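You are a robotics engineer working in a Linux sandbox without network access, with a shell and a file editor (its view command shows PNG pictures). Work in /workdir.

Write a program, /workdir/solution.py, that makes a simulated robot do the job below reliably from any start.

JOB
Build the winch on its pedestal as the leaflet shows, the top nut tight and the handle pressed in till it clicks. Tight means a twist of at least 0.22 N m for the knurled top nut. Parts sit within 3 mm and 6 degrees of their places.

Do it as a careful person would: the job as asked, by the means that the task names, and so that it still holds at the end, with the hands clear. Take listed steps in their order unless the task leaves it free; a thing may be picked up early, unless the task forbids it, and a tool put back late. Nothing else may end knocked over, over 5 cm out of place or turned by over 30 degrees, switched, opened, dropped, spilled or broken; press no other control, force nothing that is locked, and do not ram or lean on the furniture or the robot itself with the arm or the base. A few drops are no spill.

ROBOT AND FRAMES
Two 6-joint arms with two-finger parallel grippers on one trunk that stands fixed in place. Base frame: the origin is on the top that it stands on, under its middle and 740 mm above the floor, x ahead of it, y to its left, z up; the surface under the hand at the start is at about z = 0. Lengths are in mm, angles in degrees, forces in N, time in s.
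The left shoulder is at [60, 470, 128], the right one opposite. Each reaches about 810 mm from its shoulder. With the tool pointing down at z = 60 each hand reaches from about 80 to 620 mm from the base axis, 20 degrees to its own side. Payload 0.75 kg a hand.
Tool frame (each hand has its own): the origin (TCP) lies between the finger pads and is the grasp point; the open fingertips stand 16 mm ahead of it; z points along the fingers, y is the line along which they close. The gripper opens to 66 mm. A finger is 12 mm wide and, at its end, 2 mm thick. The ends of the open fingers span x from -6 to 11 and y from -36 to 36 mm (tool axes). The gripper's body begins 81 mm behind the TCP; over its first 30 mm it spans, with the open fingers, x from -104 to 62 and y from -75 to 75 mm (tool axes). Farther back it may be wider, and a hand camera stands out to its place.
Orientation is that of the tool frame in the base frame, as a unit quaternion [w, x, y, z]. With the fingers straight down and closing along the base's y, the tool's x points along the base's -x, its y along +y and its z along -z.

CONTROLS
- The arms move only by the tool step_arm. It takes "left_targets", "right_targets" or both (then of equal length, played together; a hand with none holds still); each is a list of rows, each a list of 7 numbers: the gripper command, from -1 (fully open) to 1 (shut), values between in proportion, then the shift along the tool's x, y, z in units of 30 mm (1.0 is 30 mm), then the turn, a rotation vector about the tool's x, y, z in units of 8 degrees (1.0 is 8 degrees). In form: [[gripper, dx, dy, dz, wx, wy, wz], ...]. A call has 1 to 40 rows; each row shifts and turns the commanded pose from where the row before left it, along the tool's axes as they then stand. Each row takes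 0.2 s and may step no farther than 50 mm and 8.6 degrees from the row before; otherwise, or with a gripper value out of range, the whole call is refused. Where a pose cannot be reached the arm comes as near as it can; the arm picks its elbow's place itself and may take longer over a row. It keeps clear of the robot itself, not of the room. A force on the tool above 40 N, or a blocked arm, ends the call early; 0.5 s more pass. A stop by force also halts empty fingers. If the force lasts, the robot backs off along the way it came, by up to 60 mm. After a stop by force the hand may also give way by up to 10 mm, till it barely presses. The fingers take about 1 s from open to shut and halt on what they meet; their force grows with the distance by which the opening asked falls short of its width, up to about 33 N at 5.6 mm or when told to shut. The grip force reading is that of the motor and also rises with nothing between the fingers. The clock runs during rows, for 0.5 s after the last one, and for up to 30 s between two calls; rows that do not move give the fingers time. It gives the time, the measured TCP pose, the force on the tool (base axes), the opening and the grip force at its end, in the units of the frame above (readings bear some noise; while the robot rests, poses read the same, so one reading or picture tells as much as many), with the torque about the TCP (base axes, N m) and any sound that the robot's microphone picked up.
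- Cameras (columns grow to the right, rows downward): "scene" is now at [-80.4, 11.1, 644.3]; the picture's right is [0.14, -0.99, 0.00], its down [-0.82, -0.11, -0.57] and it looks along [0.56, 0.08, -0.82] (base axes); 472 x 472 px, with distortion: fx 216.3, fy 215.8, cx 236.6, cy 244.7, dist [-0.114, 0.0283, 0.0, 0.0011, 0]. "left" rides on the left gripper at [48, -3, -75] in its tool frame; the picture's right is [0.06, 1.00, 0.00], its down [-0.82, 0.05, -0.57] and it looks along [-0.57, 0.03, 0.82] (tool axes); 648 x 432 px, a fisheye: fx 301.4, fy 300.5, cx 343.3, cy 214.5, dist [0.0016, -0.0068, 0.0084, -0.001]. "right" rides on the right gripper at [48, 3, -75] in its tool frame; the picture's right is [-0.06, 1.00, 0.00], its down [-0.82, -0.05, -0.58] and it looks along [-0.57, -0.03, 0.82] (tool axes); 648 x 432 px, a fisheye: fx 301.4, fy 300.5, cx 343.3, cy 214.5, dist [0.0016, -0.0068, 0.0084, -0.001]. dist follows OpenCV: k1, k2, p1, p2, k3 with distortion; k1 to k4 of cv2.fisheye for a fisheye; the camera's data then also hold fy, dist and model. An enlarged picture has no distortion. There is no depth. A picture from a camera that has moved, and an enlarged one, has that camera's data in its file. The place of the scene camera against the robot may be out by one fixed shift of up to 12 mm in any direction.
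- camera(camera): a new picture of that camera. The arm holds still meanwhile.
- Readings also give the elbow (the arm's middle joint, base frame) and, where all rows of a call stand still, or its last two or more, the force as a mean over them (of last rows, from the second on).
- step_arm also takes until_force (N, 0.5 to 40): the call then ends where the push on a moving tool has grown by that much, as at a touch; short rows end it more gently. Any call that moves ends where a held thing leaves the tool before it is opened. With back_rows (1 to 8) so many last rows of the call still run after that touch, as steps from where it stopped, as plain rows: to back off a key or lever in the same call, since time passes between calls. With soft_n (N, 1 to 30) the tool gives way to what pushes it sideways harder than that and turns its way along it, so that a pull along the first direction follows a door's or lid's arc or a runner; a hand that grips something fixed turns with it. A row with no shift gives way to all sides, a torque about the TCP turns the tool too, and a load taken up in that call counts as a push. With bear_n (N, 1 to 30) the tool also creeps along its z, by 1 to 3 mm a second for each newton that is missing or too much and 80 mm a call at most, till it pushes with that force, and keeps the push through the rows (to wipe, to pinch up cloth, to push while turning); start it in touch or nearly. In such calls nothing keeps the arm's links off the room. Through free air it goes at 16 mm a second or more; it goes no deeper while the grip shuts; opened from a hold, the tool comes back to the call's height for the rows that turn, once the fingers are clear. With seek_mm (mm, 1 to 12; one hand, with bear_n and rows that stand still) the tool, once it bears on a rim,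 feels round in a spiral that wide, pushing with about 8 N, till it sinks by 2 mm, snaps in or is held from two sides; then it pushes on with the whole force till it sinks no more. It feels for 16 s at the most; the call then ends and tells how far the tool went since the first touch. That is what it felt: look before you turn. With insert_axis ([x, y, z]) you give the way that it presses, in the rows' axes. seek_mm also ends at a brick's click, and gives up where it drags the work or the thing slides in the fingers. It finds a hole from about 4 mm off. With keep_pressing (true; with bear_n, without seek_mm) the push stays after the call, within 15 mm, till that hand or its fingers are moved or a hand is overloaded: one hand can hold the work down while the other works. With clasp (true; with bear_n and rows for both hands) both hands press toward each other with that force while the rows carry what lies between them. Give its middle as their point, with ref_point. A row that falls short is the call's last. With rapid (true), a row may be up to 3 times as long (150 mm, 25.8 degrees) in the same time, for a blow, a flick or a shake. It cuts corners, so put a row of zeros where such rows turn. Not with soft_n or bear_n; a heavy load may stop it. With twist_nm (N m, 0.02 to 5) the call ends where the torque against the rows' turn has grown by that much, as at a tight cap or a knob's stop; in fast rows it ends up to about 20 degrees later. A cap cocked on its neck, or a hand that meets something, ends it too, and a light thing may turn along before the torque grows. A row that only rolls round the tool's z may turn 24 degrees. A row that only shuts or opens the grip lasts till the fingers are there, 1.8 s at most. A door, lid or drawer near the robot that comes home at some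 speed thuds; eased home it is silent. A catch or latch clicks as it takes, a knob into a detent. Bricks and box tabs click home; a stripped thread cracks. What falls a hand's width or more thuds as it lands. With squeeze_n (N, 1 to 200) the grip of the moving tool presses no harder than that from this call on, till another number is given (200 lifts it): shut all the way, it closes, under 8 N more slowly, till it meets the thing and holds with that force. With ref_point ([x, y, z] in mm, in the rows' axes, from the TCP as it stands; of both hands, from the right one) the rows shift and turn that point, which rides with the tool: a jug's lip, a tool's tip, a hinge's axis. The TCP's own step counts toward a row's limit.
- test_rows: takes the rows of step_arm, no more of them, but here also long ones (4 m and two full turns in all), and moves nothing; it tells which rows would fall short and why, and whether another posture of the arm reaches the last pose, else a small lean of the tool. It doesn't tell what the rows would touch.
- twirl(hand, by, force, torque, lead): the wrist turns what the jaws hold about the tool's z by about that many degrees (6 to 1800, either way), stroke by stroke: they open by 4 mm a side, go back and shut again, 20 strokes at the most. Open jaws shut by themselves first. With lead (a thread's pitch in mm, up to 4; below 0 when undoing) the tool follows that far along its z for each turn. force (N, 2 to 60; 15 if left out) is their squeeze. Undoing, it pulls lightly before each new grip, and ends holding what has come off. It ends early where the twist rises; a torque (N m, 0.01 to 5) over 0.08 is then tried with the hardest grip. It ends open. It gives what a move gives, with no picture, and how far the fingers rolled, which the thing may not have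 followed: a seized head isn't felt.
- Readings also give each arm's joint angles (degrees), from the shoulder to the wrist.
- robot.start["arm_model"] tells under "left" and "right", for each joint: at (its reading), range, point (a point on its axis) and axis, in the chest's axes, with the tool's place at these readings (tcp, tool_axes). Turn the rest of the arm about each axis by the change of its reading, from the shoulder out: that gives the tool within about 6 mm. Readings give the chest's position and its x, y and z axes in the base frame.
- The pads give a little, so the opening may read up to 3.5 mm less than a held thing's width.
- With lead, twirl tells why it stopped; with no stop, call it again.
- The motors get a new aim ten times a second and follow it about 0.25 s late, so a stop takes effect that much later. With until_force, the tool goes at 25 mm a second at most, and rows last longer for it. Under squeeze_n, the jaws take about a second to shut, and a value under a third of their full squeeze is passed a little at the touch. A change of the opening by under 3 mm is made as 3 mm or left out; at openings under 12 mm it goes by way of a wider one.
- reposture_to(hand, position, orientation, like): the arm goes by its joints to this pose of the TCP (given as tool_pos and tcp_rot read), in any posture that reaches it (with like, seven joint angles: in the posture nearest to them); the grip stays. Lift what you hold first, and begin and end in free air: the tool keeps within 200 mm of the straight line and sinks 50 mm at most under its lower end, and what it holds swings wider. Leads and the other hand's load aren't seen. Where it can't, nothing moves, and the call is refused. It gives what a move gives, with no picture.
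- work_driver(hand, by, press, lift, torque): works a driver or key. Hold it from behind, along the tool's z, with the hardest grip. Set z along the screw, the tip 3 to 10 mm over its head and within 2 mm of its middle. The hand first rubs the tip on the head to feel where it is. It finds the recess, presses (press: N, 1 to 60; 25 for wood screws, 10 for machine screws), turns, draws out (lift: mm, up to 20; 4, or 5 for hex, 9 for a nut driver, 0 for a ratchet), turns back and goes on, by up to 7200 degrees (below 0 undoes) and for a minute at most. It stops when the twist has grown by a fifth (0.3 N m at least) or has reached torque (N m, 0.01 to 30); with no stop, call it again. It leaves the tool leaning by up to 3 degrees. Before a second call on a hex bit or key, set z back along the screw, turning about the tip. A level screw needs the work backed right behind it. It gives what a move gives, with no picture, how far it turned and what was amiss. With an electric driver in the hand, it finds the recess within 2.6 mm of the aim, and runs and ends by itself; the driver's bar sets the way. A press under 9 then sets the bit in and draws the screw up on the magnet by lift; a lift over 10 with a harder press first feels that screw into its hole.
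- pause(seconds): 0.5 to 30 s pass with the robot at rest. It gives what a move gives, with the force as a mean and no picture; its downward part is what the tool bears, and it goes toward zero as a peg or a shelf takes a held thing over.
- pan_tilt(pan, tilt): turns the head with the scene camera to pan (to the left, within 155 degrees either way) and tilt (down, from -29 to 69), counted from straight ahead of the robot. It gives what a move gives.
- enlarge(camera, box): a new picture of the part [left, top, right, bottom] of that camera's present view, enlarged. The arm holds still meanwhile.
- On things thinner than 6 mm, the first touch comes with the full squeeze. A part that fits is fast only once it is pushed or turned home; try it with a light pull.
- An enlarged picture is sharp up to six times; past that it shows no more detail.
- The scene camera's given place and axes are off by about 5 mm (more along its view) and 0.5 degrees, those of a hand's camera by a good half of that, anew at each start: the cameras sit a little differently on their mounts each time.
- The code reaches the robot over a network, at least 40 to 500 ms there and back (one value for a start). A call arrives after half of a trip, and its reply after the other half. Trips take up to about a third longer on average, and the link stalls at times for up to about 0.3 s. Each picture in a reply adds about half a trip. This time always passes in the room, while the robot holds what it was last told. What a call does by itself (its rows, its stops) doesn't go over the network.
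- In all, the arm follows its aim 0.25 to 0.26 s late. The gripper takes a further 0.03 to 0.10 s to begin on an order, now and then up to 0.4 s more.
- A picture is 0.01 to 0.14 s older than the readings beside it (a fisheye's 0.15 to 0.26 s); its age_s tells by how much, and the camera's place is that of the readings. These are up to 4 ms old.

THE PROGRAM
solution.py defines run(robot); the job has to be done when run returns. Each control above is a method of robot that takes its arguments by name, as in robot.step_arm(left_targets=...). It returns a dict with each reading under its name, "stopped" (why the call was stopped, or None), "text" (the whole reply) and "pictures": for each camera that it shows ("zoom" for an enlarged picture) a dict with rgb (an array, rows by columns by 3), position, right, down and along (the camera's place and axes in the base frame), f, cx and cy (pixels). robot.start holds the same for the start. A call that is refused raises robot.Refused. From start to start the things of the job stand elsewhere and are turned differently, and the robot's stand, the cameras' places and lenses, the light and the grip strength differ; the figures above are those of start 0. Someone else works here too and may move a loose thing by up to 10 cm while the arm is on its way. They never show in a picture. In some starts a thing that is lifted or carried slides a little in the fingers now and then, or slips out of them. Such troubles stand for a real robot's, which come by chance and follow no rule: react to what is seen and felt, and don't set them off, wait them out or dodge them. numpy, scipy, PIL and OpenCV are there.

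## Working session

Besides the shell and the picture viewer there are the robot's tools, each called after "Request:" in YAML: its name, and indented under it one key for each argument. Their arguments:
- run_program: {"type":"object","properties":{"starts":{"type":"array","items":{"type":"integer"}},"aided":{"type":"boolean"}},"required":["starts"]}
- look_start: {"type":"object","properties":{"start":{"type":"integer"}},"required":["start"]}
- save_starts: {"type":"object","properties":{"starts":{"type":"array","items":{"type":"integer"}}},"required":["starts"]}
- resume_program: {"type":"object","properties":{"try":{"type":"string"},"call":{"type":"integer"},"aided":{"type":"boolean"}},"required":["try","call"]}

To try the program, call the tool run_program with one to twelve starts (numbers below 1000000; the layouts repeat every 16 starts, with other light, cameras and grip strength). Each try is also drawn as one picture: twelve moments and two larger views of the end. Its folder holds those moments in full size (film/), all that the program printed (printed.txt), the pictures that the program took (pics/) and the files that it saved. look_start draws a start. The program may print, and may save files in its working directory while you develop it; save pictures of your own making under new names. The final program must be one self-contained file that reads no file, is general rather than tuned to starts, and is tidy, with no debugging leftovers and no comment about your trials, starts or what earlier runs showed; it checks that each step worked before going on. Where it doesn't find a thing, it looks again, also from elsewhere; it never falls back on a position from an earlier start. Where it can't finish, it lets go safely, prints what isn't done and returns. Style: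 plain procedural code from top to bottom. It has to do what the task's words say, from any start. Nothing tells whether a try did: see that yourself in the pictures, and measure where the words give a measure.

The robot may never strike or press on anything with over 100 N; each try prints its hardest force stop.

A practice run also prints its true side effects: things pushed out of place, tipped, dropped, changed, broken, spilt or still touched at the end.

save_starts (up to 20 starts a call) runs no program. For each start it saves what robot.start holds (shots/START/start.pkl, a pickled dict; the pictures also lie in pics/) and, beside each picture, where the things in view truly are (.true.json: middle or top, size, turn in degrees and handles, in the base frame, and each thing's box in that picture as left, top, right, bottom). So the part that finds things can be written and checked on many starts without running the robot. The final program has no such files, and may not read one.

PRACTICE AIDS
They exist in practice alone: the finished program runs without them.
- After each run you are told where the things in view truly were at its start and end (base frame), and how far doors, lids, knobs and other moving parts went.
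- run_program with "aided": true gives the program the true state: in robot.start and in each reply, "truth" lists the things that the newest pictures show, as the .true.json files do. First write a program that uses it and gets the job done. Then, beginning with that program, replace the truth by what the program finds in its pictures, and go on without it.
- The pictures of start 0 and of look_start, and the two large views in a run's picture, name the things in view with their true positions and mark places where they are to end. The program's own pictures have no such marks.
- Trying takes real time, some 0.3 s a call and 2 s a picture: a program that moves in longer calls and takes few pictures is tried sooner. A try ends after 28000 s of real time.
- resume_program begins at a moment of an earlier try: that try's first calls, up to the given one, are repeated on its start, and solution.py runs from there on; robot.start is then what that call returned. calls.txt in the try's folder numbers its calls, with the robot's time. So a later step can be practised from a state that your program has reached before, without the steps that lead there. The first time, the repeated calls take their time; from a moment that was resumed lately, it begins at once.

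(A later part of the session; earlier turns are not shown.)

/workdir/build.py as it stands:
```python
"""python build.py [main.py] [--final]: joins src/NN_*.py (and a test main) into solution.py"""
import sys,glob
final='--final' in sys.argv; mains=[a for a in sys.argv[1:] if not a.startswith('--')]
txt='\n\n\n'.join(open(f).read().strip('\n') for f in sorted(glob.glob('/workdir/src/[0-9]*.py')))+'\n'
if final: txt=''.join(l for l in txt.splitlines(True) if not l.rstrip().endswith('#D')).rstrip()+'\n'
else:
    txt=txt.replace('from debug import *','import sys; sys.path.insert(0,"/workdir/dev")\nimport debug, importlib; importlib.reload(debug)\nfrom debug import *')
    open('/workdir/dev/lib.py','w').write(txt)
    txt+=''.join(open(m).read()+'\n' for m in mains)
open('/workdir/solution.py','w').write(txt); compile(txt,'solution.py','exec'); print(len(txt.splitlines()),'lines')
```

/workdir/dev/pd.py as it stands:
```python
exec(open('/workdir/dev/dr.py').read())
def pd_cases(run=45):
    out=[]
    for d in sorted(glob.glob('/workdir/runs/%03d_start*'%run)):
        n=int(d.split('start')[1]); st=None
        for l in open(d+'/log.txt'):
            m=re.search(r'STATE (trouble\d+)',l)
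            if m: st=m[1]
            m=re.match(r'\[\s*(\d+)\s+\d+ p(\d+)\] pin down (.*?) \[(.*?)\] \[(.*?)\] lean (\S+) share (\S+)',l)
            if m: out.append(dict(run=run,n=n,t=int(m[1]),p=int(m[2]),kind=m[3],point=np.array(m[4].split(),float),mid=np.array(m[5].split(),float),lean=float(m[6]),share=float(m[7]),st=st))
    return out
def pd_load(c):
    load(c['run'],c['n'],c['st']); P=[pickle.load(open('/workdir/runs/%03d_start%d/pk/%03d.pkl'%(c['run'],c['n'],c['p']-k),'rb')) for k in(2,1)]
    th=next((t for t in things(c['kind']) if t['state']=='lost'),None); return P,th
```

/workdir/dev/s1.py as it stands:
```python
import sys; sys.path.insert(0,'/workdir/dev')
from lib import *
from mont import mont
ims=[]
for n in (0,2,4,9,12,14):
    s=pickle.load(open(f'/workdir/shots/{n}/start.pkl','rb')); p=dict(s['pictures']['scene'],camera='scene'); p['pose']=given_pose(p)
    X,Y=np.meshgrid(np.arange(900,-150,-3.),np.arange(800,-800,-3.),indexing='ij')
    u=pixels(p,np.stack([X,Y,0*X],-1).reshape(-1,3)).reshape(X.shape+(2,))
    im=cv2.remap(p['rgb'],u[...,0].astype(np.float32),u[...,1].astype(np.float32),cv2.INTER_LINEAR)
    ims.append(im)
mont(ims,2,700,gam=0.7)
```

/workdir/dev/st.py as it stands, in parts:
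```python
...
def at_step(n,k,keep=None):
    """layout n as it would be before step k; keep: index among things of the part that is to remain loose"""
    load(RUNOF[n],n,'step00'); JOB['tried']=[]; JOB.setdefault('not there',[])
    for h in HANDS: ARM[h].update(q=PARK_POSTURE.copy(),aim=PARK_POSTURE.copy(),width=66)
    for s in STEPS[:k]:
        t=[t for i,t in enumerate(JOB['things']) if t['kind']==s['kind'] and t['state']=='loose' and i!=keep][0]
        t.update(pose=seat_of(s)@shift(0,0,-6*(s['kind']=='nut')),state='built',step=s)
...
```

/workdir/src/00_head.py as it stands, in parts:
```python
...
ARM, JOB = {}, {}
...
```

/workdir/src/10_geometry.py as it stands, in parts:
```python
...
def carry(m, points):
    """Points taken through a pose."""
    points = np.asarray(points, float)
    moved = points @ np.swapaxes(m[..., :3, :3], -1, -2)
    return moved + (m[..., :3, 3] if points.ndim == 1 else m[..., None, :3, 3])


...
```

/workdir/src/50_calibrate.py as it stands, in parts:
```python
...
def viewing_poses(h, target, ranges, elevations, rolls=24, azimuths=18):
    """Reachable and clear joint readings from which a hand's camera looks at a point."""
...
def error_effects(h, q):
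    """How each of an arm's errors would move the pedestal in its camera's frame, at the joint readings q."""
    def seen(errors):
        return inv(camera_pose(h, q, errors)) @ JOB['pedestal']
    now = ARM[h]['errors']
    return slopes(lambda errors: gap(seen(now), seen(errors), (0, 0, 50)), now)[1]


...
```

```bash
cd /workdir; cat src/85_hunt.py src/90_run.py
```

```text
# ---------------------------------------------------------------- finding a part that has fallen or been moved

def attitudes(kind):
    """Turns that cover all the ways in which a part may lie."""
    alike = KINDS[kind].get('alike')
    step, spins = (18, range(0, 360, 18)) if alike == 360 else (11.25, (0, 7.5, 15) if kind == 'gear' else (0,))
    return np.array([about(2, way) @ about(1, lean) @ about(2, spin)
                     for lean in np.arange(0, 91 if kind in EITHER_WAY_UP else 181, step)
                     for way in np.linspace(0, 360, 1 + int(360 / step * np.sin(np.radians(lean))), endpoint=False)
                     for spin in spins])


def spread_edges(picture, thing, at, spacing):
    """A thing's pose in a camera's frame, its visible edges, about so far apart in the picture, and their weight."""
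    seen = inv(picture['pose']) @ at
    edges = visible_edges(thing, at, inv(seen)[:3, 3])
    cells = np.round(project(picture, carry(seen, edges[:, :3])) / picture['scale'] / spacing)
    edges = edges[np.unique(cells @ (1, 1000), return_index=True)[1]]
    return seen, edges, len(edges) ** 0.25


def rough_poses(pictures, thing, point, cell):
    """The few poses of a part, in any attitude and up to 20 cells from a point, that match some pictures best."""
    kind = thing['kind']
    poses = shift(*point) @ attitudes(kind) @ shift(*-middle_of(kind))
    grid = cell * np.array(list(itertools.product(range(-20, 21), repeat=3)))
    slides = [pixels(picture, point + grid) - pixels(picture, point) for picture in pictures]
    scores, cells = np.zeros(len(poses)), {}
    for k, at in enumerate(poses):
        total = 0
        for index, picture in enumerate(pictures):
            seen, edges, weight = spread_edges(picture, thing, at, 3 * cell)
            match, shrink = match_map(picture, seen, edges, 30 * cell * picture['scale'])
            if index not in cells:
                cells[index] = np.clip(np.round(slides[index] / shrink).astype(int) + len(match) // 2, 0,
                                       len(match) - 1) @ (1, len(match))
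            total = total + weight * match.ravel()[cells[index]]
        scores[k], poses[k] = total.max(), shift(*grid[total.argmax()]) @ at
    scores *= np.interp(sunk(thing, poses), (2, 8), (1, 0.3))
    axes, best = poses[:, :3, (0 if KINDS[kind].get('alike') == 360 else 2):3], []
    for attempt in range(16 if kind == 'pawl' else 10):
        best.append(scores.argmax())
        scores[norm(axes - axes[best[-1]], axis=(1, 2)) < 0.3] = -9
    return poses[best]


def sunk(thing, at):
    """How deep the most of a part at this pose would be inside other things."""
    points = carry(at, part_balls(thing['kind'])[:, :3])
    return -np.median(distances(np.insert(points, 3, 0, axis=-1), known_blocks(thing)), axis=-1)


def polished(pictures, thing, at, cell):
    """A rough pose improved by ever smaller random trials, and how well it matches."""
    middle, random = shift(*middle_of(thing['kind'])), np.random.default_rng(0)
    for fine, step in itertools.product((cell, cell / 2, cell / 4), (1.2, 0.8, 0.5, 0.3)):
        x = random.normal(size=(6, 120)) * (np.arange(120) > 0) * fine * step
        turns = x[3:] * 80 / size_of(thing['kind'])
        tries = at @ middle @ shift(*x[:3]) @ tumbled(*turns) @ inv(middle)
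        matches = np.zeros(len(tries))
        for picture in pictures:
            _, edges, weight = spread_edges(picture, thing, at, 3 * fine)
            matches += weight * match_poses(picture, inv(picture['pose']) @ tries, edges, fine * picture['scale'])
        at = tries[matches.argmax()]
    return at, matches.max()


def landed(kind, at):
    """A part's pose, raised or lowered onto the top or the pedestal if it is near to either."""
    gaps = np.array(LEVELS) - carry(at, part_balls(kind)[:, :3])[:, 2].min()
    lower = gaps[abs(gaps).argmin()]
    return shift(0, 0, lower * (abs(lower) < 6)) @ at


def shows_step(pictures, at):
    """Whether the feeder's ring stands out over the root of its arm, as it does on its upper side alone."""
    arc = circle(22.7, 9, count=120)[np.r_[-5:5]]
    return any(np.median(nearest_edges(picture, *edge_pixels(picture, inv(picture['pose']) @ at, arc), 8)[1]) > 0.014
               for picture in pictures)


def any_pose(pictures, thing, point):
    """The pose of a part that may lie anyhow round a point, from pictures from two sides, and the share of its edges
    met. Where it can be, the part is taken to lie squarely, and on the top or on the pedestal."""
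    kind, middle = thing['kind'], middle_of(thing['kind'])
    cell, spin = max(size_of(kind) / 21, 0.6), 12 if 'alike' in KINDS[kind] else 0.01
    for picture in pictures:
        picture['scale'] = picture['f'] / carry(inv(picture['pose']), point)[2]
    searches = [(point, cell)] + [(point + (0, 0, 30), 2)] * (kind in ('spindle', 'drum'))
    at = surest(polished(pictures, thing, at, fine) for centre, fine in searches
                for at in rough_poses(pictures, thing, centre, fine))[0]
    at, share = measure(pictures, dict(thing, pose=at), [6, 6, 6, 12, 12, spin], pivot=middle)
    square = landed(kind, squared(kind, at))
    tilt, turns = (3, (0,)) if abs(square[2, 2]) < 0.5 else (0.01, np.arange(-9, 10, 3) * (spin > 1))
    square, square_share = surest(measure(pictures, dict(thing, pose=square), [6, 6, 6, tilt, tilt, spin], search,
                                          about(2, turns), middle) for search in (3, 0))
    if square_share > share - 0.1:
        at, share = square, max(share, square_share)
    if kind == 'feeder' and abs(at[2, 2]) > 0.7:
        at = at @ upturned(kind) if at[2, 2] < 0 else at
        at = at if shows_step(pictures, at) else at @ upturned(kind)
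        at, share = measure(pictures, dict(thing, pose=at), [1, 1, 1, 0.01, 0.01, 3], pivot=middle)
    return landed(kind, at), share * (sunk(thing, at) < 5)


def traces_of(views, thing):
    """Points where some overviews show a blob of a part's colour that no known thing explains, the likeliest first."""
    kind, blocks = thing['kind'], known_blocks()
    colour, rest = PAINT[kind][0], min(radius_of(kind), height_of(kind) / 2)
    warm = pedestal_blocks() + furniture_blocks(('rack', 'stand')) if colour not in ('brass', 'yellow') else []
    points = np.stack(np.meshgrid(np.arange(-50, 750, 4.0), np.arange(-570, 700, 4.0),
                                  rest + np.array([0, 10, 20, 30, 45, 70, 100, 130, 160, POST_TOP])), -1).reshape(-1, 3)
    apart = distances(np.insert(points, 3, 0, axis=1), blocks)
    points = points[(apart > -3) & (apart < rest + 8)]
    points = np.resize(points, (len(points) // 1000 + 1, 1000, 3))
    blur = 0.55 * MAP_SCALE * np.sqrt(radius_of(kind) * size_of(kind))
    total, seen = 0, 0.5
    for view in views:
        free = np.float32(free_pixels(view, [b for b in blocks if b not in warm]))
        anything = np.float32(0.7) * colour_map(view, 'not mat') * free_pixels(view, blocks)
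        layers = np.dstack([np.maximum(colour_map(view, colour) * free, anything) / 255, free])
        near, around = (cv2.GaussianBlur(layers, (0, 0), sigma) for sigma in (blur, 2 * blur + 12))
        spots = pixels(view, points)
        weight = sample(near[..., 1], spots)
        total = total + weight * sample(near[..., 0] - around[..., 0] / (around[..., 1] + 0.05), spots)
        seen = seen + weight
    points = points.reshape(-1, 3)
    merit = (total / seen).ravel() * np.interp(norm(points[:, :2] - thing['pose'][:2, 3], axis=1), (60, 300), (1, 0.6))
    for name, place in JOB['absent']:
        merit[norm(points - place, axis=1) < 15 * (name == kind)] *= 0.3
    traces = []
    while merit.max() > 0.02 and len(traces) < 5:
        traces.append(points[merit.argmax()])
        merit[norm(points[:, :2] - traces[-1][:2], axis=1) < max(size_of(kind), 15)] = 0
    return traces


def pin_down(thing, point, least):
    """Looks closely from two sides for a part that may lie anyhow round a point. Tells whether it is there."""
    kind, size = thing['kind'], size_of(thing['kind'])
    h, pictures = 'left' if point[1] > 0 else 'right', []
    around = np.vstack([circle(1.4 * size + 18, point[2] + z, point[:2], 12)[:, :3] for z in (-15, 15)])
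    park(OTHER[h])
    for attempt in range(2):
        face(h, point, np.array((130, 170)) + 2 * size, unlike=[picture['pose'][:3, 3] for picture in pictures])
        pictures.append(snap(h, carry(inv(camera_pose(h, ARM[h]['q'])), around), 0))
        note_keep(pictures[-1], True)  #D
    at, share = any_pose(pictures, thing, point)
    note('pin down', kind, point, carry(at, middle_of(kind)), 'lean', lean_of(at), 'share', share)  #D
    twins = [other for other in JOB['things'] if other['kind'] == kind and other['state'] in ('loose', 'built')
             and norm(carry(other['pose'], middle_of(kind)) - carry(at, middle_of(kind))) < 6]
    if share < 0.4 or twins:
        JOB['absent'].append((kind, point))
    elif share > least:
        thing.update(pose=at, state='loose')
    return thing['state'] == 'loose'


def fell_in(thing):
    """Tells whether a part that was lost over the seat of the present step has come to rest on it."""
    step = STEPS[JOB['done']]
    if step['kind'] != thing['kind'] or is_done(step):
        return False
    last, seat = thing['pose'], seat_of(step)
    if norm((last - seat)[:2, 3]) < 40 and last[2, 3] > seat[2, 3] - 5:
        h = 'left' if seat[1, 3] > 0 else 'right'
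        park(OTHER[h])
        turn = heading((inv(seat) @ last)[:, 0]) * (step['kind'] != 'pawl')
        thing.update(pose=seat @ about(2, turn), state='built', step=step)
        if not inspect(h, thing, False):
            thing.update(pose=last, state='lost')
    return thing['state'] == 'built'


def lost_things():
    return [thing for thing in JOB['things'] if thing['state'] == 'lost']


def fear_lost():
    """Whatever is lost may lie anywhere, also on top of the post."""
    size = max([size_of(thing['kind']) if thing['kind'] != 'handle' else 70 for thing in lost_things()], default=0)
    anywhere = [block(300, 0, 5, 1.7 * size, 0, 600, 800),
                block(*JOB['pedestal'][:2, 3], 15 + size / 2, POST_TOP + size)]
    JOB['feared'] = anywhere if size else []


def hunt():
    """Looks for the lost parts: round where they were last seen, on their seats, and then all over the top."""
    first = [thing['pose'][:2, 3] + aside for thing in lost_things()[:1] for aside in ((0, 0), (70, 70), (-70, -70))]
    views = []
    for lookouts, least in [(first, 0.65)] + ROUNDS:
        views += tour(lookouts) if lost_things() else []
        for thing in lost_things():
            below = carry(thing['pose'], middle_of(thing['kind'])) - (0, 0, 0.4 * size_of(thing['kind']))
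            for point in traces_of(views, thing) + [below] if thing['kind'] != 'handle' else ():
                with contextlib.suppress(Trouble):
                    if pin_down(thing, point, least - 0.12):
                        break
            if thing['state'] == 'lost':
                fell_in(thing)
        recognise(views, least)
        if views: note_views(views)  #D
# ---------------------------------------------------------------- the job

def clear_hands():
    """Sets what a hand still holds back down, and draws both arms back."""
    for h in HANDS:
        if ARM[h]['thing']:
            park(OTHER[h])
            set_down(h, ARM[h]['thing']['pose'])
    for h in sorted(HANDS, key=lambda h: -hand_pose(h)[2, 3]):
        park(h)


def recover():
    """Clears the hands and looks for what is lost."""
    fear_lost()
    clear_hands()
    hunt()
    JOB['feared'] = []


def persist(action, *arguments):
    """Does a step. After a mishap it recovers and tries again in another way."""
    JOB['tried'], reasons = [], []
    while len(reasons) < 12 and sum('to be seen' in reason for reason in reasons) < 3:
        try:
            if reasons:
                recover()
            return action(*arguments)
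        except JOB['mishaps'] as mishap:
            reasons.append(str(mishap))
            note('TROUBLE', reasons[-1], '' if isinstance(mishap, Trouble) else traceback.format_exc())  #D
            note_state('trouble')  #D
    raise Trouble(reasons[-1])


def size_up(handle):
    """The handle lies in the way till the last step, so its pose has to be known well from the first."""
    if handle['state'] == 'lost':
        raise Trouble('no handle is to be seen')
    look_closely('left' if carry(handle['pose'], grip_point('handle'))[1] > 0 else 'right', handle)


def get_ready():
    """Finds the pedestal, learns where the hands truly are, and finds the parts."""
    JOB['unknown'] = unsurveyed(190, 500)
    clear_hands()
    find_pedestal()
    JOB['unknown'] = unsurveyed(140, JOB['pedestal'][0, 3] + 190)
    for h in HANDS:
        find_fingers(h)
        calibrate(h)
        park(h)
    views = survey()
    JOB['unknown'] = strange_blocks(views) + JOB['unknown'][1:] * missing('leaflet')
    note('strange', len(JOB['unknown']), list(JOB['furniture']), [thing['kind'] for thing in lost_things()])  #D
    if lost_things():
        persist(recover)
    persist(size_up, JOB['things'][-1])


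def build():
    """Works through the leaflet's steps."""
    for step in STEPS[JOB['done']:]:
        kind = step['kind']
        note_state('step%02d' % JOB['done'])  #D
        if kind == 'drum':
            persist(make_way)
        if kind == 'deep jaw':
            persist(turn_to, built('drum'), DRUM_TURN)
        persist(fit_part, step)
        if kind in ('feeder', 'handle'):
            persist(turn_to, built(kind), step['seat'][3])
        if kind == 'nut':
            persist(tighten, built(kind))
        JOB['done'] += 1


def run(robot):
    wake_up(robot)
    try:
        get_ready()
        build()
    except JOB['mishaps'] as mishap:
        print('Not done: %s. Still to fit: %s.' % (mishap, ', '.join(step['kind'] for step in STEPS[JOB['done']:])))
        note('GAVE UP', traceback.format_exc())  #D
    for attempt in range(3):
        with contextlib.suppress(*JOB['mishaps']):
            clear_hands()
            break
    else:
        print('The hands could not be drawn back.')
    note_end()  #D
```

```bash
cd /workdir; sleep 120; cat /tmp/dry_a.txt | tail -30; cat dev/dry.py; cat /tmp/s1.py /tmp/h1.py /tmp/mc3.py
```

```text
0 done 20 t 1362 cpu 59 relays ['pawl', 'pawl', 'pawl'] []
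7 done 20 t 1259 cpu 63 relays ['handle'] []
"""dry run on the stand-in: python dev/dry.py FIRST N.."""
import os,sys,time,traceback
os.environ['FK']='/tmp/fk%s'%sys.argv[2]
exec(open('/workdir/dev/fake.py').read()); blind()
RUNOF={0:40,1:39,2:38,3:38,4:40,5:39,6:40,7:40,8:40,9:40,10:40,11:40,12:41,13:41,14:41,15:41}
first=int(sys.argv[1])
for n in map(int,sys.argv[2:]):
    A,J,_=pickle.load(open('/workdir/runs/%03d_start%d/step00.pkl'%(RUNOF[n],n),'rb'))
    ARM.clear(); ARM.update(A); JOB.clear(); JOB.update(J); JOB['tried']=[]; patch()
    for s in STEPS[:first]:
        t=[t for t in JOB['things'] if t['kind']==s['kind'] and t['state']=='loose'][0]
        t.update(pose=seat_of(s)@shift(0,0,-6*(s['kind']=='nut')),state='built',step=s)
    JOB['robot']=R=Robot(n,A); DBG['troubles']=[]; DBG['log']=open('log%d.txt'%n,'w'); DBG['t0']=t0=time.time(); DBG['draw']=False
    G['hunt']=lambda *a:None; G['note_state']=lambda *a:None; G['note_picture']=lambda *a:None; G['note_keep']=lambda *a:None
    G['press_handle0']=G.get('press_handle0',G['press_handle']); G['press_handle']=lambda *a:G['press_handle0'](*a) or True
    G['grasp0']=G.get('grasp0',G['grasp']); G['grasp']=lambda h,t,p:(G['set_fingers'](h,p['opening']),setattr(R,'want',p['width']),G['grasp0'](h,t,p),setattr(R,'want',1.5))
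    try: JOB['done']=first; build(); clear_hands()
    except Trouble as e: print('FAIL',e)
    except Exception: traceback.print_exc()
    L=open('log%d.txt'%n).read().split('\n')
    print(n,'done',JOB['done'],'t',int(R.t),'cpu %d'%(time.time()-t0),'relays',[l.split()[l.split().index('PLAN')+1] for l in L if 'PLAN' in l and '{}' in l],DBG['troubles'][:5],flush=True)
exec(open('/workdir/dev/pd.py').read())
DBG['draw']=False; lib.note=lambda *a:None
C=pd_cases(45); seen=set()
for c in C:
    if (c['kind']=='spindle' and (c['n'],c['t']) in ((36,2866),(47,2155),(47,2380))) or (c['kind'] not in seen and c['share']>0.6):
        seen.add(c['kind']); P,th=pd_load(c)
        if th is None: th=things(c['kind'])[0]
        at,sh=any_pose(P,th,c['point']); print(c['n'],c['t'],c['kind'],carry(at,middle_of(c['kind'])).round(),lean_of(at).round(),round(sh,2),'was',c['mid'],c['share'],flush=True)
import os,sys,time,traceback,glob
os.environ['FK']='/tmp/fkh'
exec(open('/workdir/dev/fake.py').read())
import re
cases=[(int(re.search(r'start(\d+)',f)[1]),int(f[-6:-4])) for f in sorted(glob.glob('/workdir/runs/043_start*/drop*.pkl'))]
print(len(cases))
for n,k in cases[int(sys.argv[1])::int(sys.argv[2])]:
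    d=pickle.load(open('/workdir/runs/043_start%d/drop%02d.pkl'%(n,k),'rb'))
    ARM.clear(); ARM.update(d['ARM']); JOB.clear(); JOB.update(d['JOB']); patch(); th=JOB['things'][d['index']]
    JOB['done']=next(i for i,s in enumerate(STEPS) if s['kind']==th['kind'])
    JOB['robot']=R=Robot(0,ARM); DBG['troubles']=[]; DBG['log']=open('log.txt','a'); DBG['t0']=t0=time.time(); DBG['draw']=False
    for f in('note_state','note_picture','note_keep','note_views'): G[f]=lambda *a:None
    V=list(d['views']); C=[c for c in d['close']]
    G['overview']=lambda h,p:dict(V[R.pics%len(V)]) if setattr(R,'pics',R.pics+1) is None else 0
    cnt=itertools.count()
    G['snap']=lambda *a:dict(C[next(cnt)%len(C)])
    try:
        fear_lost(); clear_hands(); hunt(); JOB['feared']=[]
        print(n,k,th['kind'],th['state'],'t',int(R.t),'cpu %d'%(time.time()-t0),flush=True)
    except Trouble as e: print(n,k,th['kind'],'FAIL',e)
    except Exception: traceback.print_exc(limit=-3)
exec(open('/workdir/dev/st.py').read())
import time
lib.note=lambda *a:None
for f in sorted(glob.glob('/tmp/mcf_1_*.pkl')):
    n,k,i,at=pickle.load(open(f,'rb')); step=STEPS[k]; kind=step['kind']; at_step(n,k); t=JOB['things'][i]
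    for o in things(kind):
        if o['state']=='loose': o['state']='lost'
    t.update(pose=at,state='loose')
    if step['on']=='drum' and not place_options(t,step): step=STEPS[23-k]
    t1=time.time()
    try: p=choose(step); r='margin %s ease %.1f lean %.0f'%(JOB['margin'],p['ease'],180-lean_of(at@p['spin']@p['grip']))
    except Trouble as e: r=str(e)
    print(f[-8:],kind,lean_of(at).round(),(carry(at,middle_of(kind))-JOB['pedestal'][:3,3])[:2].round(),heading(at[:,0 if lean_of(at)<45 else 2]).round(),r,'%.0f s'%(time.time()-t1),flush=True)
```

```bash
cd /workdir; OMP_NUM_THREADS=1 timeout 400 python /tmp/s1.py 2>&1 | tail -22; cat /tmp/dry_a.txt; ls dev; cat dev/trall.sh
```

```text
32 673 pawl [ 348. -122.    7.] 0.0 0.6 was [ 347.61 -122.19    7.  ] 0.61
32 904 cage [ 394. -222.   12.] 0.0 0.74 was [ 394.23 -222.12   11.5 ] 0.73
32 2412 feeder [285. -16.   4.] 0.0 0.61 was [284.99 -16.05   4.43] 0.66
32 3170 spindle [181. -13.  11.] 89.0 0.67 was [181.29 -13.19  10.82] 0.66
35 551 pin [519. 126.   4.] 90.0 0.88 was [519.12 125.62   3.83] 0.88
35 873 gear [264. -79.   6.] 0.0 0.79 was [264.39 -78.92   6.  ] 0.78
36 2866 spindle [502.  46.  60.] 0.0 0.68 was [490.63  53.9   59.41] 0.25
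41 1571 ring [222. 210.   4.] 0.0 0.81 was [222.34 210.12   4.  ] 0.81
44 1475 spacer [330. 111. 184.] 22.0 0.65 was [329.67 110.88 184.41] 0.65
47 2155 spindle [ 469. -177.   12.] 90.0 0.35 was [ 469.07 -177.02   12.53] 0.33
47 2380 spindle [ 484. -154.   85.] 16.0 0.77 was [ 502.44 -190.04   75.54] 0.29
0 done 20 t 1362 cpu 59 relays ['pawl', 'pawl', 'pawl'] []
7 done 20 t 1259 cpu 63 relays ['handle'] []
11 done 20 t 1445 cpu 98 relays ['gear', 'pawl', 'pawl', 'pawl', 'pawl', 'feeder', 'handle'] []
__pycache__
base.py
callof.py
debug.py
dr.py
dry.py
ed.py
err1.py
err2.py
fake.py
fing.py
fix1.py
fm.py
fr1.py
fr2.py
h1.py
kin.py
lag1.py
ld.py
lg.sh
lib.py
lint.py
m7.py
mont.py
mot.py
pd.py
ped1.py
ped2.pkl
ped2.py
ped_cams.pkl
pnp0.py
r4.py
s1.py
s2.py
sec2.py
sect.py
st.py
sv1.py
sv2.py
sv3.py
svall.sh
tone1.py
tr.py
trall.sh
trk.py
tv.py
views.py
cd /workdir; (/usr/bin/env python dev/tr.py 7 0 33 901234 70707 2 > /tmp/o1 2>&1 & python dev/tr.py 789012 5 606 30303 3 1 > /tmp/o2 2>&1; wait); cat /tmp/o1 /tmp/o2
```

```bash
cd /workdir; OMP_NUM_THREADS=1 timeout 300 python /tmp/h1.py 3 40 2>&1 | tail -8; python build.py; python - <<'E'
exec(open('/workdir/dev/st.py').read())
lib.note=lambda *a:None
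at_step(0,0)
h='left'
o=viewing_poses(h, carry(JOB['pedestal'], (0, 0, 60)), (240, 310, 400), (35, 50, 65, 80), 12, 12)
print(o.shape, error_effects(h,o[0]).round(1))
E
```

```text
128
16 3 gear loose t 24 cpu 19
18 6 washer loose t 13 cpu 6
25 10 drum loose t 12 cpu 17
31 15 flat jaw loose t 27 cpu 8
2701 lines
(304, 6) [[-4.9  5.5  0.8 -4.8 -3.5 -1.1  0.5  0.3 -0.8 -1.  -0.  -0.   0.  -4.2 -0.6]
 [ 2.5 -0.3 -2.8  3.3 -4.5 -0.1  0.4 -0.9 -0.1  0.  -1.   0.   4.2  0.   0.1]
 [-6.7 -5.  -4.9  1.4 -2.2 -0.1  0.8  0.3  0.6  0.  -0.  -1.   0.6 -0.1  0. ]
 [ 0.8  0.4  0.4 -0.6  0.8 -0.   0.   0.   0.   0.   0.   0.  -1.  -0.  -0. ]
 [ 0.1 -0.8 -0.8 -0.6 -0.5 -0.6  0.   0.   0.   0.   0.   0.   0.  -1.   0. ]
 [-0.6  0.5  0.5 -0.5 -0.3  0.8  0.   0.   0.   0.   0.   0.   0.  -0.  -1. ]]
```

Request:
run_program:
  starts: [48,49,50,51,52,53,54,55]
  aided: true

```text
start 48: the program ran to its end; ended at 2580 s after 1257 calls; force stops 0; side effects: none; picture: runs/048_start48/film.png
truly, at the start (base frame, mm): gear pin middle [648.0, -153.0, 15.0], turned 21.0 degrees; gear middle [524.0, 147.0, 6.0], turned 44.0 degrees; gear pin middle [369.0, -113.0, 15.0], turned 104.0 degrees; gear middle [314.0, -210.0, 6.0], turned 86.0 degrees; pawl middle [565.0, -144.0, 7.0], turned -152.0 degrees; pawl middle [433.0, -264.0, 7.0], turned 112.0 degrees; pawl middle [327.0, -155.0, 7.0], turned 128.0 degrees; pawl middle [283.0, -126.0, 7.0], turned -9.0 degrees; drum washer middle [495.0, -204.0, 15.0], turned -90.0 degrees; roller cage middle [386.0, -222.0, 12.0], turned -104.0 degrees; roller cage middle [632.0, -267.0, 12.0], turned -73.0 degrees; spacer middle [305.0, -289.0, 5.0], turned -46.0 degrees; drum middle [402.0, 284.0, 50.0], turned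 -89.0 degrees; deep jaw middle [340.0, 459.0, 17.0], turned 14.0 degrees; stripper ring middle [502.0, 48.0, 5.0], turned -38.0 degrees; flat jaw middle [272.0, 290.0, 8.0], turned 169.0 degrees
truly, at the end (base frame, mm): gear pin middle [380.0, 65.0, 40.0], turned 38.0 degrees; gear middle [379.0, 135.0, 43.0], turned 46.0 degrees; gear pin middle [380.0, 135.0, 40.0], turned 77.0 degrees; gear middle [380.0, 65.0, 43.0], turned -135.0 degrees; pawl middle [351.0, 78.0, 40.0], turned -39.0 degrees; pawl middle [354.0, 101.0, 128.0], turned -90.0 degrees; roller cage middle [380.0, 100.0, 69.0], turned 143.0 degrees; spacer middle [380.0, 100.0, 86.0], turned 137.0 degrees; drum middle [380.0, 100.0, 76.0], turned -91.0 degrees; deep jaw middle [380.0, 100.0, 134.0], turned 161.0 degrees; stripper ring middle [380.0, 100.0, 145.0], turned 76.0 degrees; flat jaw middle [380.0, 100.0, 158.0], turned 29.0 degrees; feeder arm middle [363.0, 99.0, 170.0], turned -90.0 degrees; spindle middle [380.0, 100.0, 145.0], turned 149.0 degrees; knurled top nut middle [380.0, 100.0, 181.0], turned 59.0 degrees; lock-in handle middle [379.0, 3.0, 252.0], turned -90.0 degrees
done 20 real 1276 s troubles ['660 the pawl slipped out']

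start 49: the program ran to its end; ended at 2414 s after 1151 calls; force stops 0; side effects: none; picture: runs/048_start49/film.png
truly, at the start (base frame, mm): gear pin middle [287.0, -99.0, 15.0], turned -4.0 degrees; gear middle [435.0, -32.0, 6.0], turned -163.0 degrees; gear pin middle [470.0, 75.0, 15.0], turned 6.0 degrees; gear middle [123.0, -144.0, 6.0], turned -110.0 degrees; pawl middle [481.0, 21.0, 7.0], turned -35.0 degrees; pawl middle [314.0, 170.0, 7.0], turned -18.0 degrees; pawl middle [362.0, -252.0, 7.0], turned 115.0 degrees; pawl middle [507.0, -26.0, 7.0], turned 158.0 degrees; drum washer middle [445.0, -254.0, 15.0], turned -90.0 degrees; roller cage middle [216.0, -61.0, 12.0], turned -11.0 degrees; roller cage middle [542.0, -284.0, 12.0], turned 161.0 degrees; spacer middle [357.0, -87.0, 5.0], turned 86.0 degrees; drum middle [350.0, 270.0, 50.0], turned -14.0 degrees; deep jaw middle [378.0, 467.0, 17.0], turned -54.0 degrees; stripper ring middle [130.0, 343.0, 5.0], turned 147.0 degrees; flat jaw middle [164.0, 25.0, 8.0], turned 94.0 degrees
truly, at the end (base frame, mm): gear pin middle [330.0, 85.0, 40.0], turned -78.0 degrees; gear middle [331.0, 15.0, 43.0], turned 22.0 degrees; gear pin middle [330.0, 15.0, 40.0], turned 73.0 degrees; gear middle [329.0, 85.0, 43.0], turned -89.0 degrees; pawl middle [304.0, 51.0, 128.0], turned -96.0 degrees; pawl middle [359.0, 72.0, 40.0], turned 141.0 degrees; pawl middle [300.0, 28.0, 40.0], turned -39.0 degrees; pawl middle [357.0, 47.0, 128.0], turned 85.0 degrees; drum washer middle [330.0, 50.0, 54.0], turned -130.0 degrees; roller cage middle [330.0, 49.0, 69.0], turned 0.0 degrees; spacer middle [330.0, 50.0, 86.0], turned 30.0 degrees; drum middle [331.0, 49.0, 76.0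], turned -95.0 degrees; deep jaw middle [330.0, 50.0, 134.0], turned -50.0 degrees; stripper ring middle [330.0, 50.0, 145.0], turned 67.0 degrees; flat jaw middle [330.0, 50.0, 158.0], turned 2.0 degrees; feeder arm middle [313.0, 50.0, 170.0], turned -90.0 degrees
done 20 real 1205 s troubles []

start 50: the program ran to its end; ended at 2258 s after 1170 calls; force stops 0; side effects: none; picture: runs/048_start50/film.png
truly, at the start (base frame, mm): gear pin middle [319.0, -367.0, 15.0], turned 167.0 degrees; gear middle [539.0, -288.0, 6.0], turned -173.0 degrees; gear middle [507.0, -121.0, 6.0], turned -17.0 degrees; pawl middle [272.0, -248.0, 7.0], turned 91.0 degrees; pawl middle [344.0, -246.0, 7.0], turned 6.0 degrees; pawl middle [334.0, -152.0, 7.0], turned -161.0 degrees; pawl middle [250.0, -204.0, 7.0], turned -159.0 degrees; drum washer middle [445.0, -354.0, 15.0], turned -90.0 degrees; roller cage middle [441.0, 31.0, 12.0], turned -105.0 degrees; roller cage middle [139.0, -281.0, 12.0], turned -128.0 degrees; spacer middle [267.0, -442.0, 5.0], turned -159.0 degrees; drum middle [299.0, 147.0, 50.0], turned 152.0 degrees; deep jaw middle [610.0, 273.0, 17.0], turned 4.0 degrees; stripper ring middle [88.0, 103.0, 5.0], turned 174.0 degrees; flat jaw middle [146.0, 311.0, 8.0], turned 63.0 degrees; feeder arm middle [134.0, -49.0, 5.0], turned 173.0 degrees
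truly, at the end (base frame, mm): gear middle [330.0, -84.0, 43.0], turned -157.0 degrees; gear middle [330.0, -16.0, 43.0], turned -45.0 degrees; drum washer middle [330.0, -50.0, 54.0], turned -93.0 degrees; roller cage middle [330.0, -50.0, 103.0], turned -61.0 degrees; drum middle [329.0, -49.0, 76.0], turned 87.0 degrees; deep jaw middle [330.0, -50.0, 134.0], turned 48.0 degrees; stripper ring middle [329.0, -50.0, 145.0], turned -106.0 degrees; flat jaw middle [330.0, -50.0, 158.0], turned -83.0 degrees; feeder arm middle [313.0, -49.0, 170.0], turned -90.0 degrees; spindle middle [330.0, -50.0, 145.0], turned 60.0 degrees; knurled top nut middle [330.0, -50.0, 181.0], turned 68.0 degrees; lock-in handle middle [328.0, -147.0, 252.0], turned -91.0 degrees
done 20 real 1168 s troubles ['1250 the fingers do not get round the pawl']

start 51: the program ran to its end; ended at 2278 s after 1223 calls; force stops 0; side effects: none; picture: runs/048_start51/film.png
truly, at the start (base frame, mm): gear pin middle [280.0, -337.0, 15.0], turned -103.0 degrees; gear middle [194.0, -27.0, 6.0], turned 163.0 degrees; gear pin middle [297.0, -362.0, 15.0], turned 86.0 degrees; gear middle [112.0, -277.0, 6.0], turned -21.0 degrees; pawl middle [434.0, -149.0, 7.0], turned -94.0 degrees; pawl middle [313.0, -212.0, 7.0], turned -157.0 degrees; pawl middle [273.0, 43.0, 7.0], turned -75.0 degrees; pawl middle [184.0, -225.0, 7.0], turned 0.0 degrees; drum washer middle [495.0, -304.0, 15.0], turned -90.0 degrees; roller cage middle [505.0, -23.0, 12.0], turned 98.0 degrees; roller cage middle [275.0, -147.0, 12.0], turned 178.0 degrees; spacer middle [541.0, -396.0, 5.0], turned -115.0 degrees; drum middle [399.0, 168.0, 50.0], turned -88.0 degrees; deep jaw middle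 [408.0, 297.0, 17.0], turned -95.0 degrees; stripper ring middle [137.0, 46.0, 5.0], turned 179.0 degrees; flat jaw middle [161.0, 338.0, 8.0], turned -104.0 degrees
truly, at the end (base frame, mm): pawl middle [409.0, 22.0, 40.0], turned 140.0 degrees; roller cage middle [380.0, 0.0, 103.0], turned 80.0 degrees; drum middle [380.0, -1.0, 76.0], turned -93.0 degrees; deep jaw middle [380.0, 0.0, 134.0], turned 156.0 degrees; stripper ring middle [381.0, 0.0, 145.0], turned 69.0 degrees; flat jaw middle [380.0, 0.0, 158.0], turned -42.0 degrees; feeder arm middle [363.0, 0.0, 170.0], turned -90.0 degrees; spindle middle [380.0, 0.0, 145.0], turned 107.0 degrees; knurled top nut middle [380.0, 0.0, 181.0], turned 33.0 degrees; lock-in handle middle [379.0, -97.0, 252.0], turned -91.0 degrees
done 20 real 1168 s troubles ['428 the pawl is not where it was', '1536 the feeder slipped out']

start 52: the program ran to its end; ended at 3114 s after 1583 calls; force stops 0; side effects: none; picture: runs/048_start52/film.png
truly, at the start (base frame, mm): gear pin middle [565.0, 206.0, 15.0], turned -99.0 degrees; gear middle [344.0, -91.0, 6.0], turned 3.0 degrees; gear middle [595.0, -87.0, 6.0], turned 132.0 degrees; pawl middle [386.0, -23.0, 7.0], turned -94.0 degrees; pawl middle [415.0, -28.0, 7.0], turned -38.0 degrees; pawl middle [324.0, 59.0, 7.0], turned -25.0 degrees; pawl middle [262.0, 182.0, 7.0], turned -45.0 degrees; drum washer middle [495.0, -104.0, 15.0], turned -90.0 degrees; roller cage middle [224.0, -116.0, 12.0], turned 78.0 degrees; roller cage middle [210.0, 189.0, 12.0], turned -78.0 degrees; spacer middle [512.0, 123.0, 5.0], turned -87.0 degrees; drum middle [405.0, 370.0, 50.0], turned -177.0 degrees; deep jaw middle [408.0, 603.0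, 17.0], turned -154.0 degrees; stripper ring middle [497.0, 239.0, 5.0], turned -128.0 degrees; flat jaw middle [209.0, 532.0, 8.0], turned -7.0 degrees; feeder arm middle [328.0, -170.0, 5.0], turned -34.0 degrees
truly, at the end (base frame, mm): gear pin middle [380.0, 235.0, 40.0], turned -79.0 degrees; gear middle [380.0, 235.0, 43.0], turned -89.0 degrees; pawl middle [410.0, 222.0, 40.0], turned 140.0 degrees; pawl middle [407.0, 199.0, 128.0], turned 88.0 degrees; pawl middle [351.0, 178.0, 40.0], turned -39.0 degrees; pawl middle [354.0, 200.0, 128.0], turned -92.0 degrees; roller cage middle [380.0, 200.0, 103.0], turned -149.0 degrees; roller cage middle [380.0, 200.0, 69.0], turned -144.0 degrees; spacer middle [380.0, 200.0, 86.0], turned 27.0 degrees; drum middle [381.0, 200.0, 76.0], turned -91.0 degrees; deep jaw middle [380.0, 200.0, 134.0], turned 32.0 degrees; stripper ring middle [380.0, 200.0, 145.0], turned 26.0 degrees; flat jaw middle [380.0, 201.0, 158.0], turned 109.0 degrees; feeder arm middle [363.0, 200.0, 170.0], turned -89.0 degrees; spindle middle [380.0, 200.0, 145.0], turned -30.0 degrees; knurled top nut middle [380.0, 200.0, 181.0], turned -117.0 degrees
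done 20 real 1603 s troubles ['604 the gear slipped out', '2060 the ring does not go in', '2784 the handle slipped out', '2911 the handle slipped out']

start 53: the program ran to its end; ended at 3219 s after 1629 calls; force stops 4, the hardest at 42 N; side effects: none; picture: runs/048_start53/film.png
truly, at the start (base frame, mm): gear pin middle [669.0, -297.0, 15.0], turned 116.0 degrees; gear middle [409.0, -248.0, 6.0], turned -153.0 degrees; gear pin middle [413.0, -167.0, 15.0], turned -117.0 degrees; gear middle [525.0, -53.0, 6.0], turned 93.0 degrees; pawl middle [442.0, -138.0, 7.0], turned -68.0 degrees; pawl middle [479.0, -66.0, 7.0], turned -30.0 degrees; pawl middle [289.0, -141.0, 7.0], turned 142.0 degrees; pawl middle [262.0, -347.0, 7.0], turned -31.0 degrees; drum washer middle [495.0, -304.0, 15.0], turned -90.0 degrees; roller cage middle [154.0, -73.0, 12.0], turned 33.0 degrees; roller cage middle [261.0, -246.0, 12.0], turned -55.0 degrees; spacer middle [574.0, -278.0, 5.0], turned 154.0 degrees; drum middle [363.0, 189.0, 50.0], turned -174.0 degrees; deep jaw middle [129.0, 153.0, 17.0], turned -141.0 degrees; stripper ring middle [333.0, 460.0, 5.0], turned 173.0 degrees; flat jaw middle [182.0, 288.0, 8.0], turned 70.0 degrees
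truly, at the end (base frame, mm): gear pin middle [381.0, -35.0, 40.0], turned 147.0 degrees; gear middle [381.0, -35.0, 43.0], turned 113.0 degrees; gear pin middle [379.0, 35.0, 40.0], turned 124.0 degrees; gear middle [379.0, 35.0, 43.0], turned 46.0 degrees; pawl middle [351.0, -22.0, 40.0], turned -39.0 degrees; pawl middle [612.0, -83.0, 3.0], turned 123.0 degrees; pawl middle [463.0, 221.0, 3.0], turned -13.0 degrees; drum washer middle [380.0, 0.0, 55.0], turned -90.0 degrees; roller cage middle [380.0, 0.0, 103.0], turned 27.0 degrees; roller cage middle [380.0, 0.0, 69.0], turned 15.0 degrees; spacer middle [380.0, 0.0, 86.0], turned 179.0 degrees; drum middle [621.0, -95.0, 50.0], turned 99.0 degrees; deep jaw middle [129.0, 153.0, 17.0], turned -141.0 degrees; stripper ring middle [333.0, 460.0, 5.0], turned 173.0 degrees; flat jaw middle [182.0, 288.0, 8.0], turned 70.0 degrees; feeder arm middle [387.0, -381.0, 5.0], turned -85.0 degrees
Not done: the fingers did not shut well on the drum. Still to fit: deep jaw, ring, flat jaw, feeder, nut, spindle, handle.
done 13 real 1815 s troubles ['587 the fingers do not get round the pawl', '612 the fingers do not get round the pawl', '689 the pawl is not where it was', '1335 the drum is not seen on its seat', '1444 the pawl is not on its seat', '1621 the pawl is not on its seat', '1790 the pawl is not on its seat', '1878 the fingers do not get round the pawl', '1942 the fingers did not shut well on the pawl', '2155 the pawl is not on its seat', '2377 the pawl is not under the hand', '2529 the pawl is not on its seat', '2759 the pawl is not on its seat', '2906 the fingers did not shut well on the drum', '2933 the fingers did not shut well on the drum', '2963 the fingers did not shut well on the drum', '2990 the fingers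 did not shut well on the drum', '3016 the fingers did not shut well on the drum', '3042 the fingers did not shut well on the drum', '3069 the fingers did not shut well on the drum', '3097 the fingers did not shut well on the drum', '3122 the fingers did not shut well on the drum', '3155 the fingers did not shut well on the drum', '3180 the fingers did not shut well on the drum', '3212 the fingers did not shut well on the drum']

start 54: the program ran to its end; ended at 5104 s after 2671 calls; force stops 0; side effects: none; picture: runs/048_start54/film.png
truly, at the start (base frame, mm): gear pin middle [289.0, -93.0, 15.0], turned 40.0 degrees; gear middle [240.0, -108.0, 6.0], turned 94.0 degrees; gear pin middle [510.0, 130.0, 15.0], turned -6.0 degrees; gear middle [340.0, -93.0, 6.0], turned 117.0 degrees; pawl middle [320.0, -156.0, 7.0], turned 18.0 degrees; pawl middle [282.0, -179.0, 7.0], turned 131.0 degrees; pawl middle [523.0, 15.0, 7.0], turned -71.0 degrees; pawl middle [257.0, -251.0, 7.0], turned 123.0 degrees; drum washer middle [445.0, -254.0, 15.0], turned -90.0 degrees; roller cage middle [406.0, -344.0, 12.0], turned -40.0 degrees; roller cage middle [287.0, -313.0, 12.0], turned 178.0 degrees; spacer middle [539.0, -236.0, 5.0], turned -57.0 degrees; drum middle [306.0, 270.0, 50.0], turned -84.0 degrees; deep jaw middle [286.0, 465.0, 17.0], turned 90.0 degrees; stripper ring middle [146.0, 36.0, 5.0], turned 35.0 degrees; flat jaw middle [110.0, 274.0, 8.0], turned 126.0 degrees
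truly, at the end (base frame, mm): gear pin middle [330.0, 16.0, 40.0], turned 135.0 degrees; gear middle [329.0, 85.0, 43.0], turned 60.0 degrees; gear pin middle [329.0, 85.0, 40.0], turned -145.0 degrees; gear middle [330.0, 16.0, 43.0], turned -135.0 degrees; pawl middle [304.0, 51.0, 128.0], turned -90.0 degrees; pawl middle [359.0, 72.0, 40.0], turned 141.0 degrees; pawl middle [357.0, 51.0, 128.0], turned 91.0 degrees; pawl middle [301.0, 28.0, 40.0], turned -40.0 degrees; drum washer middle [330.0, 50.0, 54.0], turned 151.0 degrees; roller cage middle [330.0, 50.0, 103.0], turned -91.0 degrees; roller cage middle [330.0, 50.0, 69.0], turned -105.0 degrees; drum middle [331.0, 51.0, 76.0], turned -90.0 degrees; deep jaw middle [330.0, 50.0, 134.0], turned -127.0 degrees; stripper ring middle [330.0, 49.0, 145.0], turned 75.0 degrees; flat jaw middle [330.0, 50.0, 158.0], turned 81.0 degrees; feeder arm middle [313.0, 51.0, 170.0], turned -90.0 degrees
done 20 real 3764 s troubles ['1027 the drum is not under the hand', '4081 the left arm was stopped on its way: out of reach']

start 55: the program ran to its end; ended at 3225 s after 1450 calls; force stops 0; side effects: none; picture: runs/048_start55/film.png
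truly, at the start (base frame, mm): gear pin middle [156.0, 159.0, 15.0], turned 41.0 degrees; gear middle [450.0, 99.0, 6.0], turned -2.0 degrees; gear pin middle [610.0, -106.0, 15.0], turned -145.0 degrees; gear middle [226.0, -90.0, 6.0], turned -11.0 degrees; pawl middle [225.0, 34.0, 7.0], turned 1.0 degrees; pawl middle [403.0, -213.0, 7.0], turned -146.0 degrees; pawl middle [267.0, 26.0, 7.0], turned -22.0 degrees; pawl middle [311.0, 26.0, 7.0], turned -92.0 degrees; drum washer middle [442.0, -153.0, 15.0], turned -93.0 degrees; roller cage middle [365.0, 13.0, 12.0], turned 90.0 degrees; roller cage middle [174.0, 8.0, 12.0], turned 77.0 degrees; spacer middle [180.0, -280.0, 5.0], turned 28.0 degrees; drum middle [291.0, 387.0, 50.0], turned -74.0 degrees; deep jaw middle [616.0, 509.0, 17.0], turned -87.0 degrees; stripper ring middle [214.0, 258.0, 5.0], turned -62.0 degrees; flat jaw middle [295.0, 568.0, 8.0], turned 94.0 degrees
truly, at the end (base frame, mm): gear pin middle [329.0, 185.0, 40.0], turned -56.0 degrees; gear middle [329.0, 185.0, 43.0], turned 22.0 degrees; gear middle [330.0, 116.0, 43.0], turned 67.0 degrees; pawl middle [304.0, 151.0, 128.0], turned -90.0 degrees; pawl middle [300.0, 129.0, 40.0], turned -39.0 degrees; pawl middle [357.0, 150.0, 128.0], turned 90.0 degrees; pawl middle [359.0, 172.0, 40.0], turned 140.0 degrees; drum washer middle [330.0, 150.0, 54.0], turned 172.0 degrees; roller cage middle [330.0, 151.0, 103.0], turned 133.0 degrees; roller cage middle [330.0, 151.0, 69.0], turned 97.0 degrees; spacer middle [330.0, 150.0, 86.0], turned 114.0 degrees; drum middle [330.0, 151.0, 76.0], turned -92.0 degrees; deep jaw middle [330.0, 150.0, 134.0], turned -140.0 degrees; stripper ring middle [330.0, 150.0, 145.0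], turned 65.0 degrees; flat jaw middle [330.0, 151.0, 158.0], turned 14.0 degrees; feeder arm middle [313.0, 150.0, 170.0], turned -91.0 degrees
Not done: the fingers did not shut well on the handle. Still to fit: handle.
done 19 real 1500 s troubles ['545 the gear slipped out', '946 the cage slipped out', '1196 the cage slipped out', '1975 the nut slipped out', '2533 the handle slipped out', '2587 the handle is not where it was', '2854 the fingers did not shut well on the handle', '2896 the fingers did not shut well on the handle', '2934 the fingers did not shut well on the handle', '2968 the fingers did not shut well on the handle', '3007 the fingers did not shut well on the handle', '3038 the fingers did not shut well on the handle', '3060 the fingers did not shut well on the handle', '3088 the fingers did not shut well on the handle', '3116 the fingers did not shut well on the handle', '3148 the fingers did not shut well on the handle', '3174 the fingers did not shut well on the handle', '3214 the fingers did not shut well on the handle']
```

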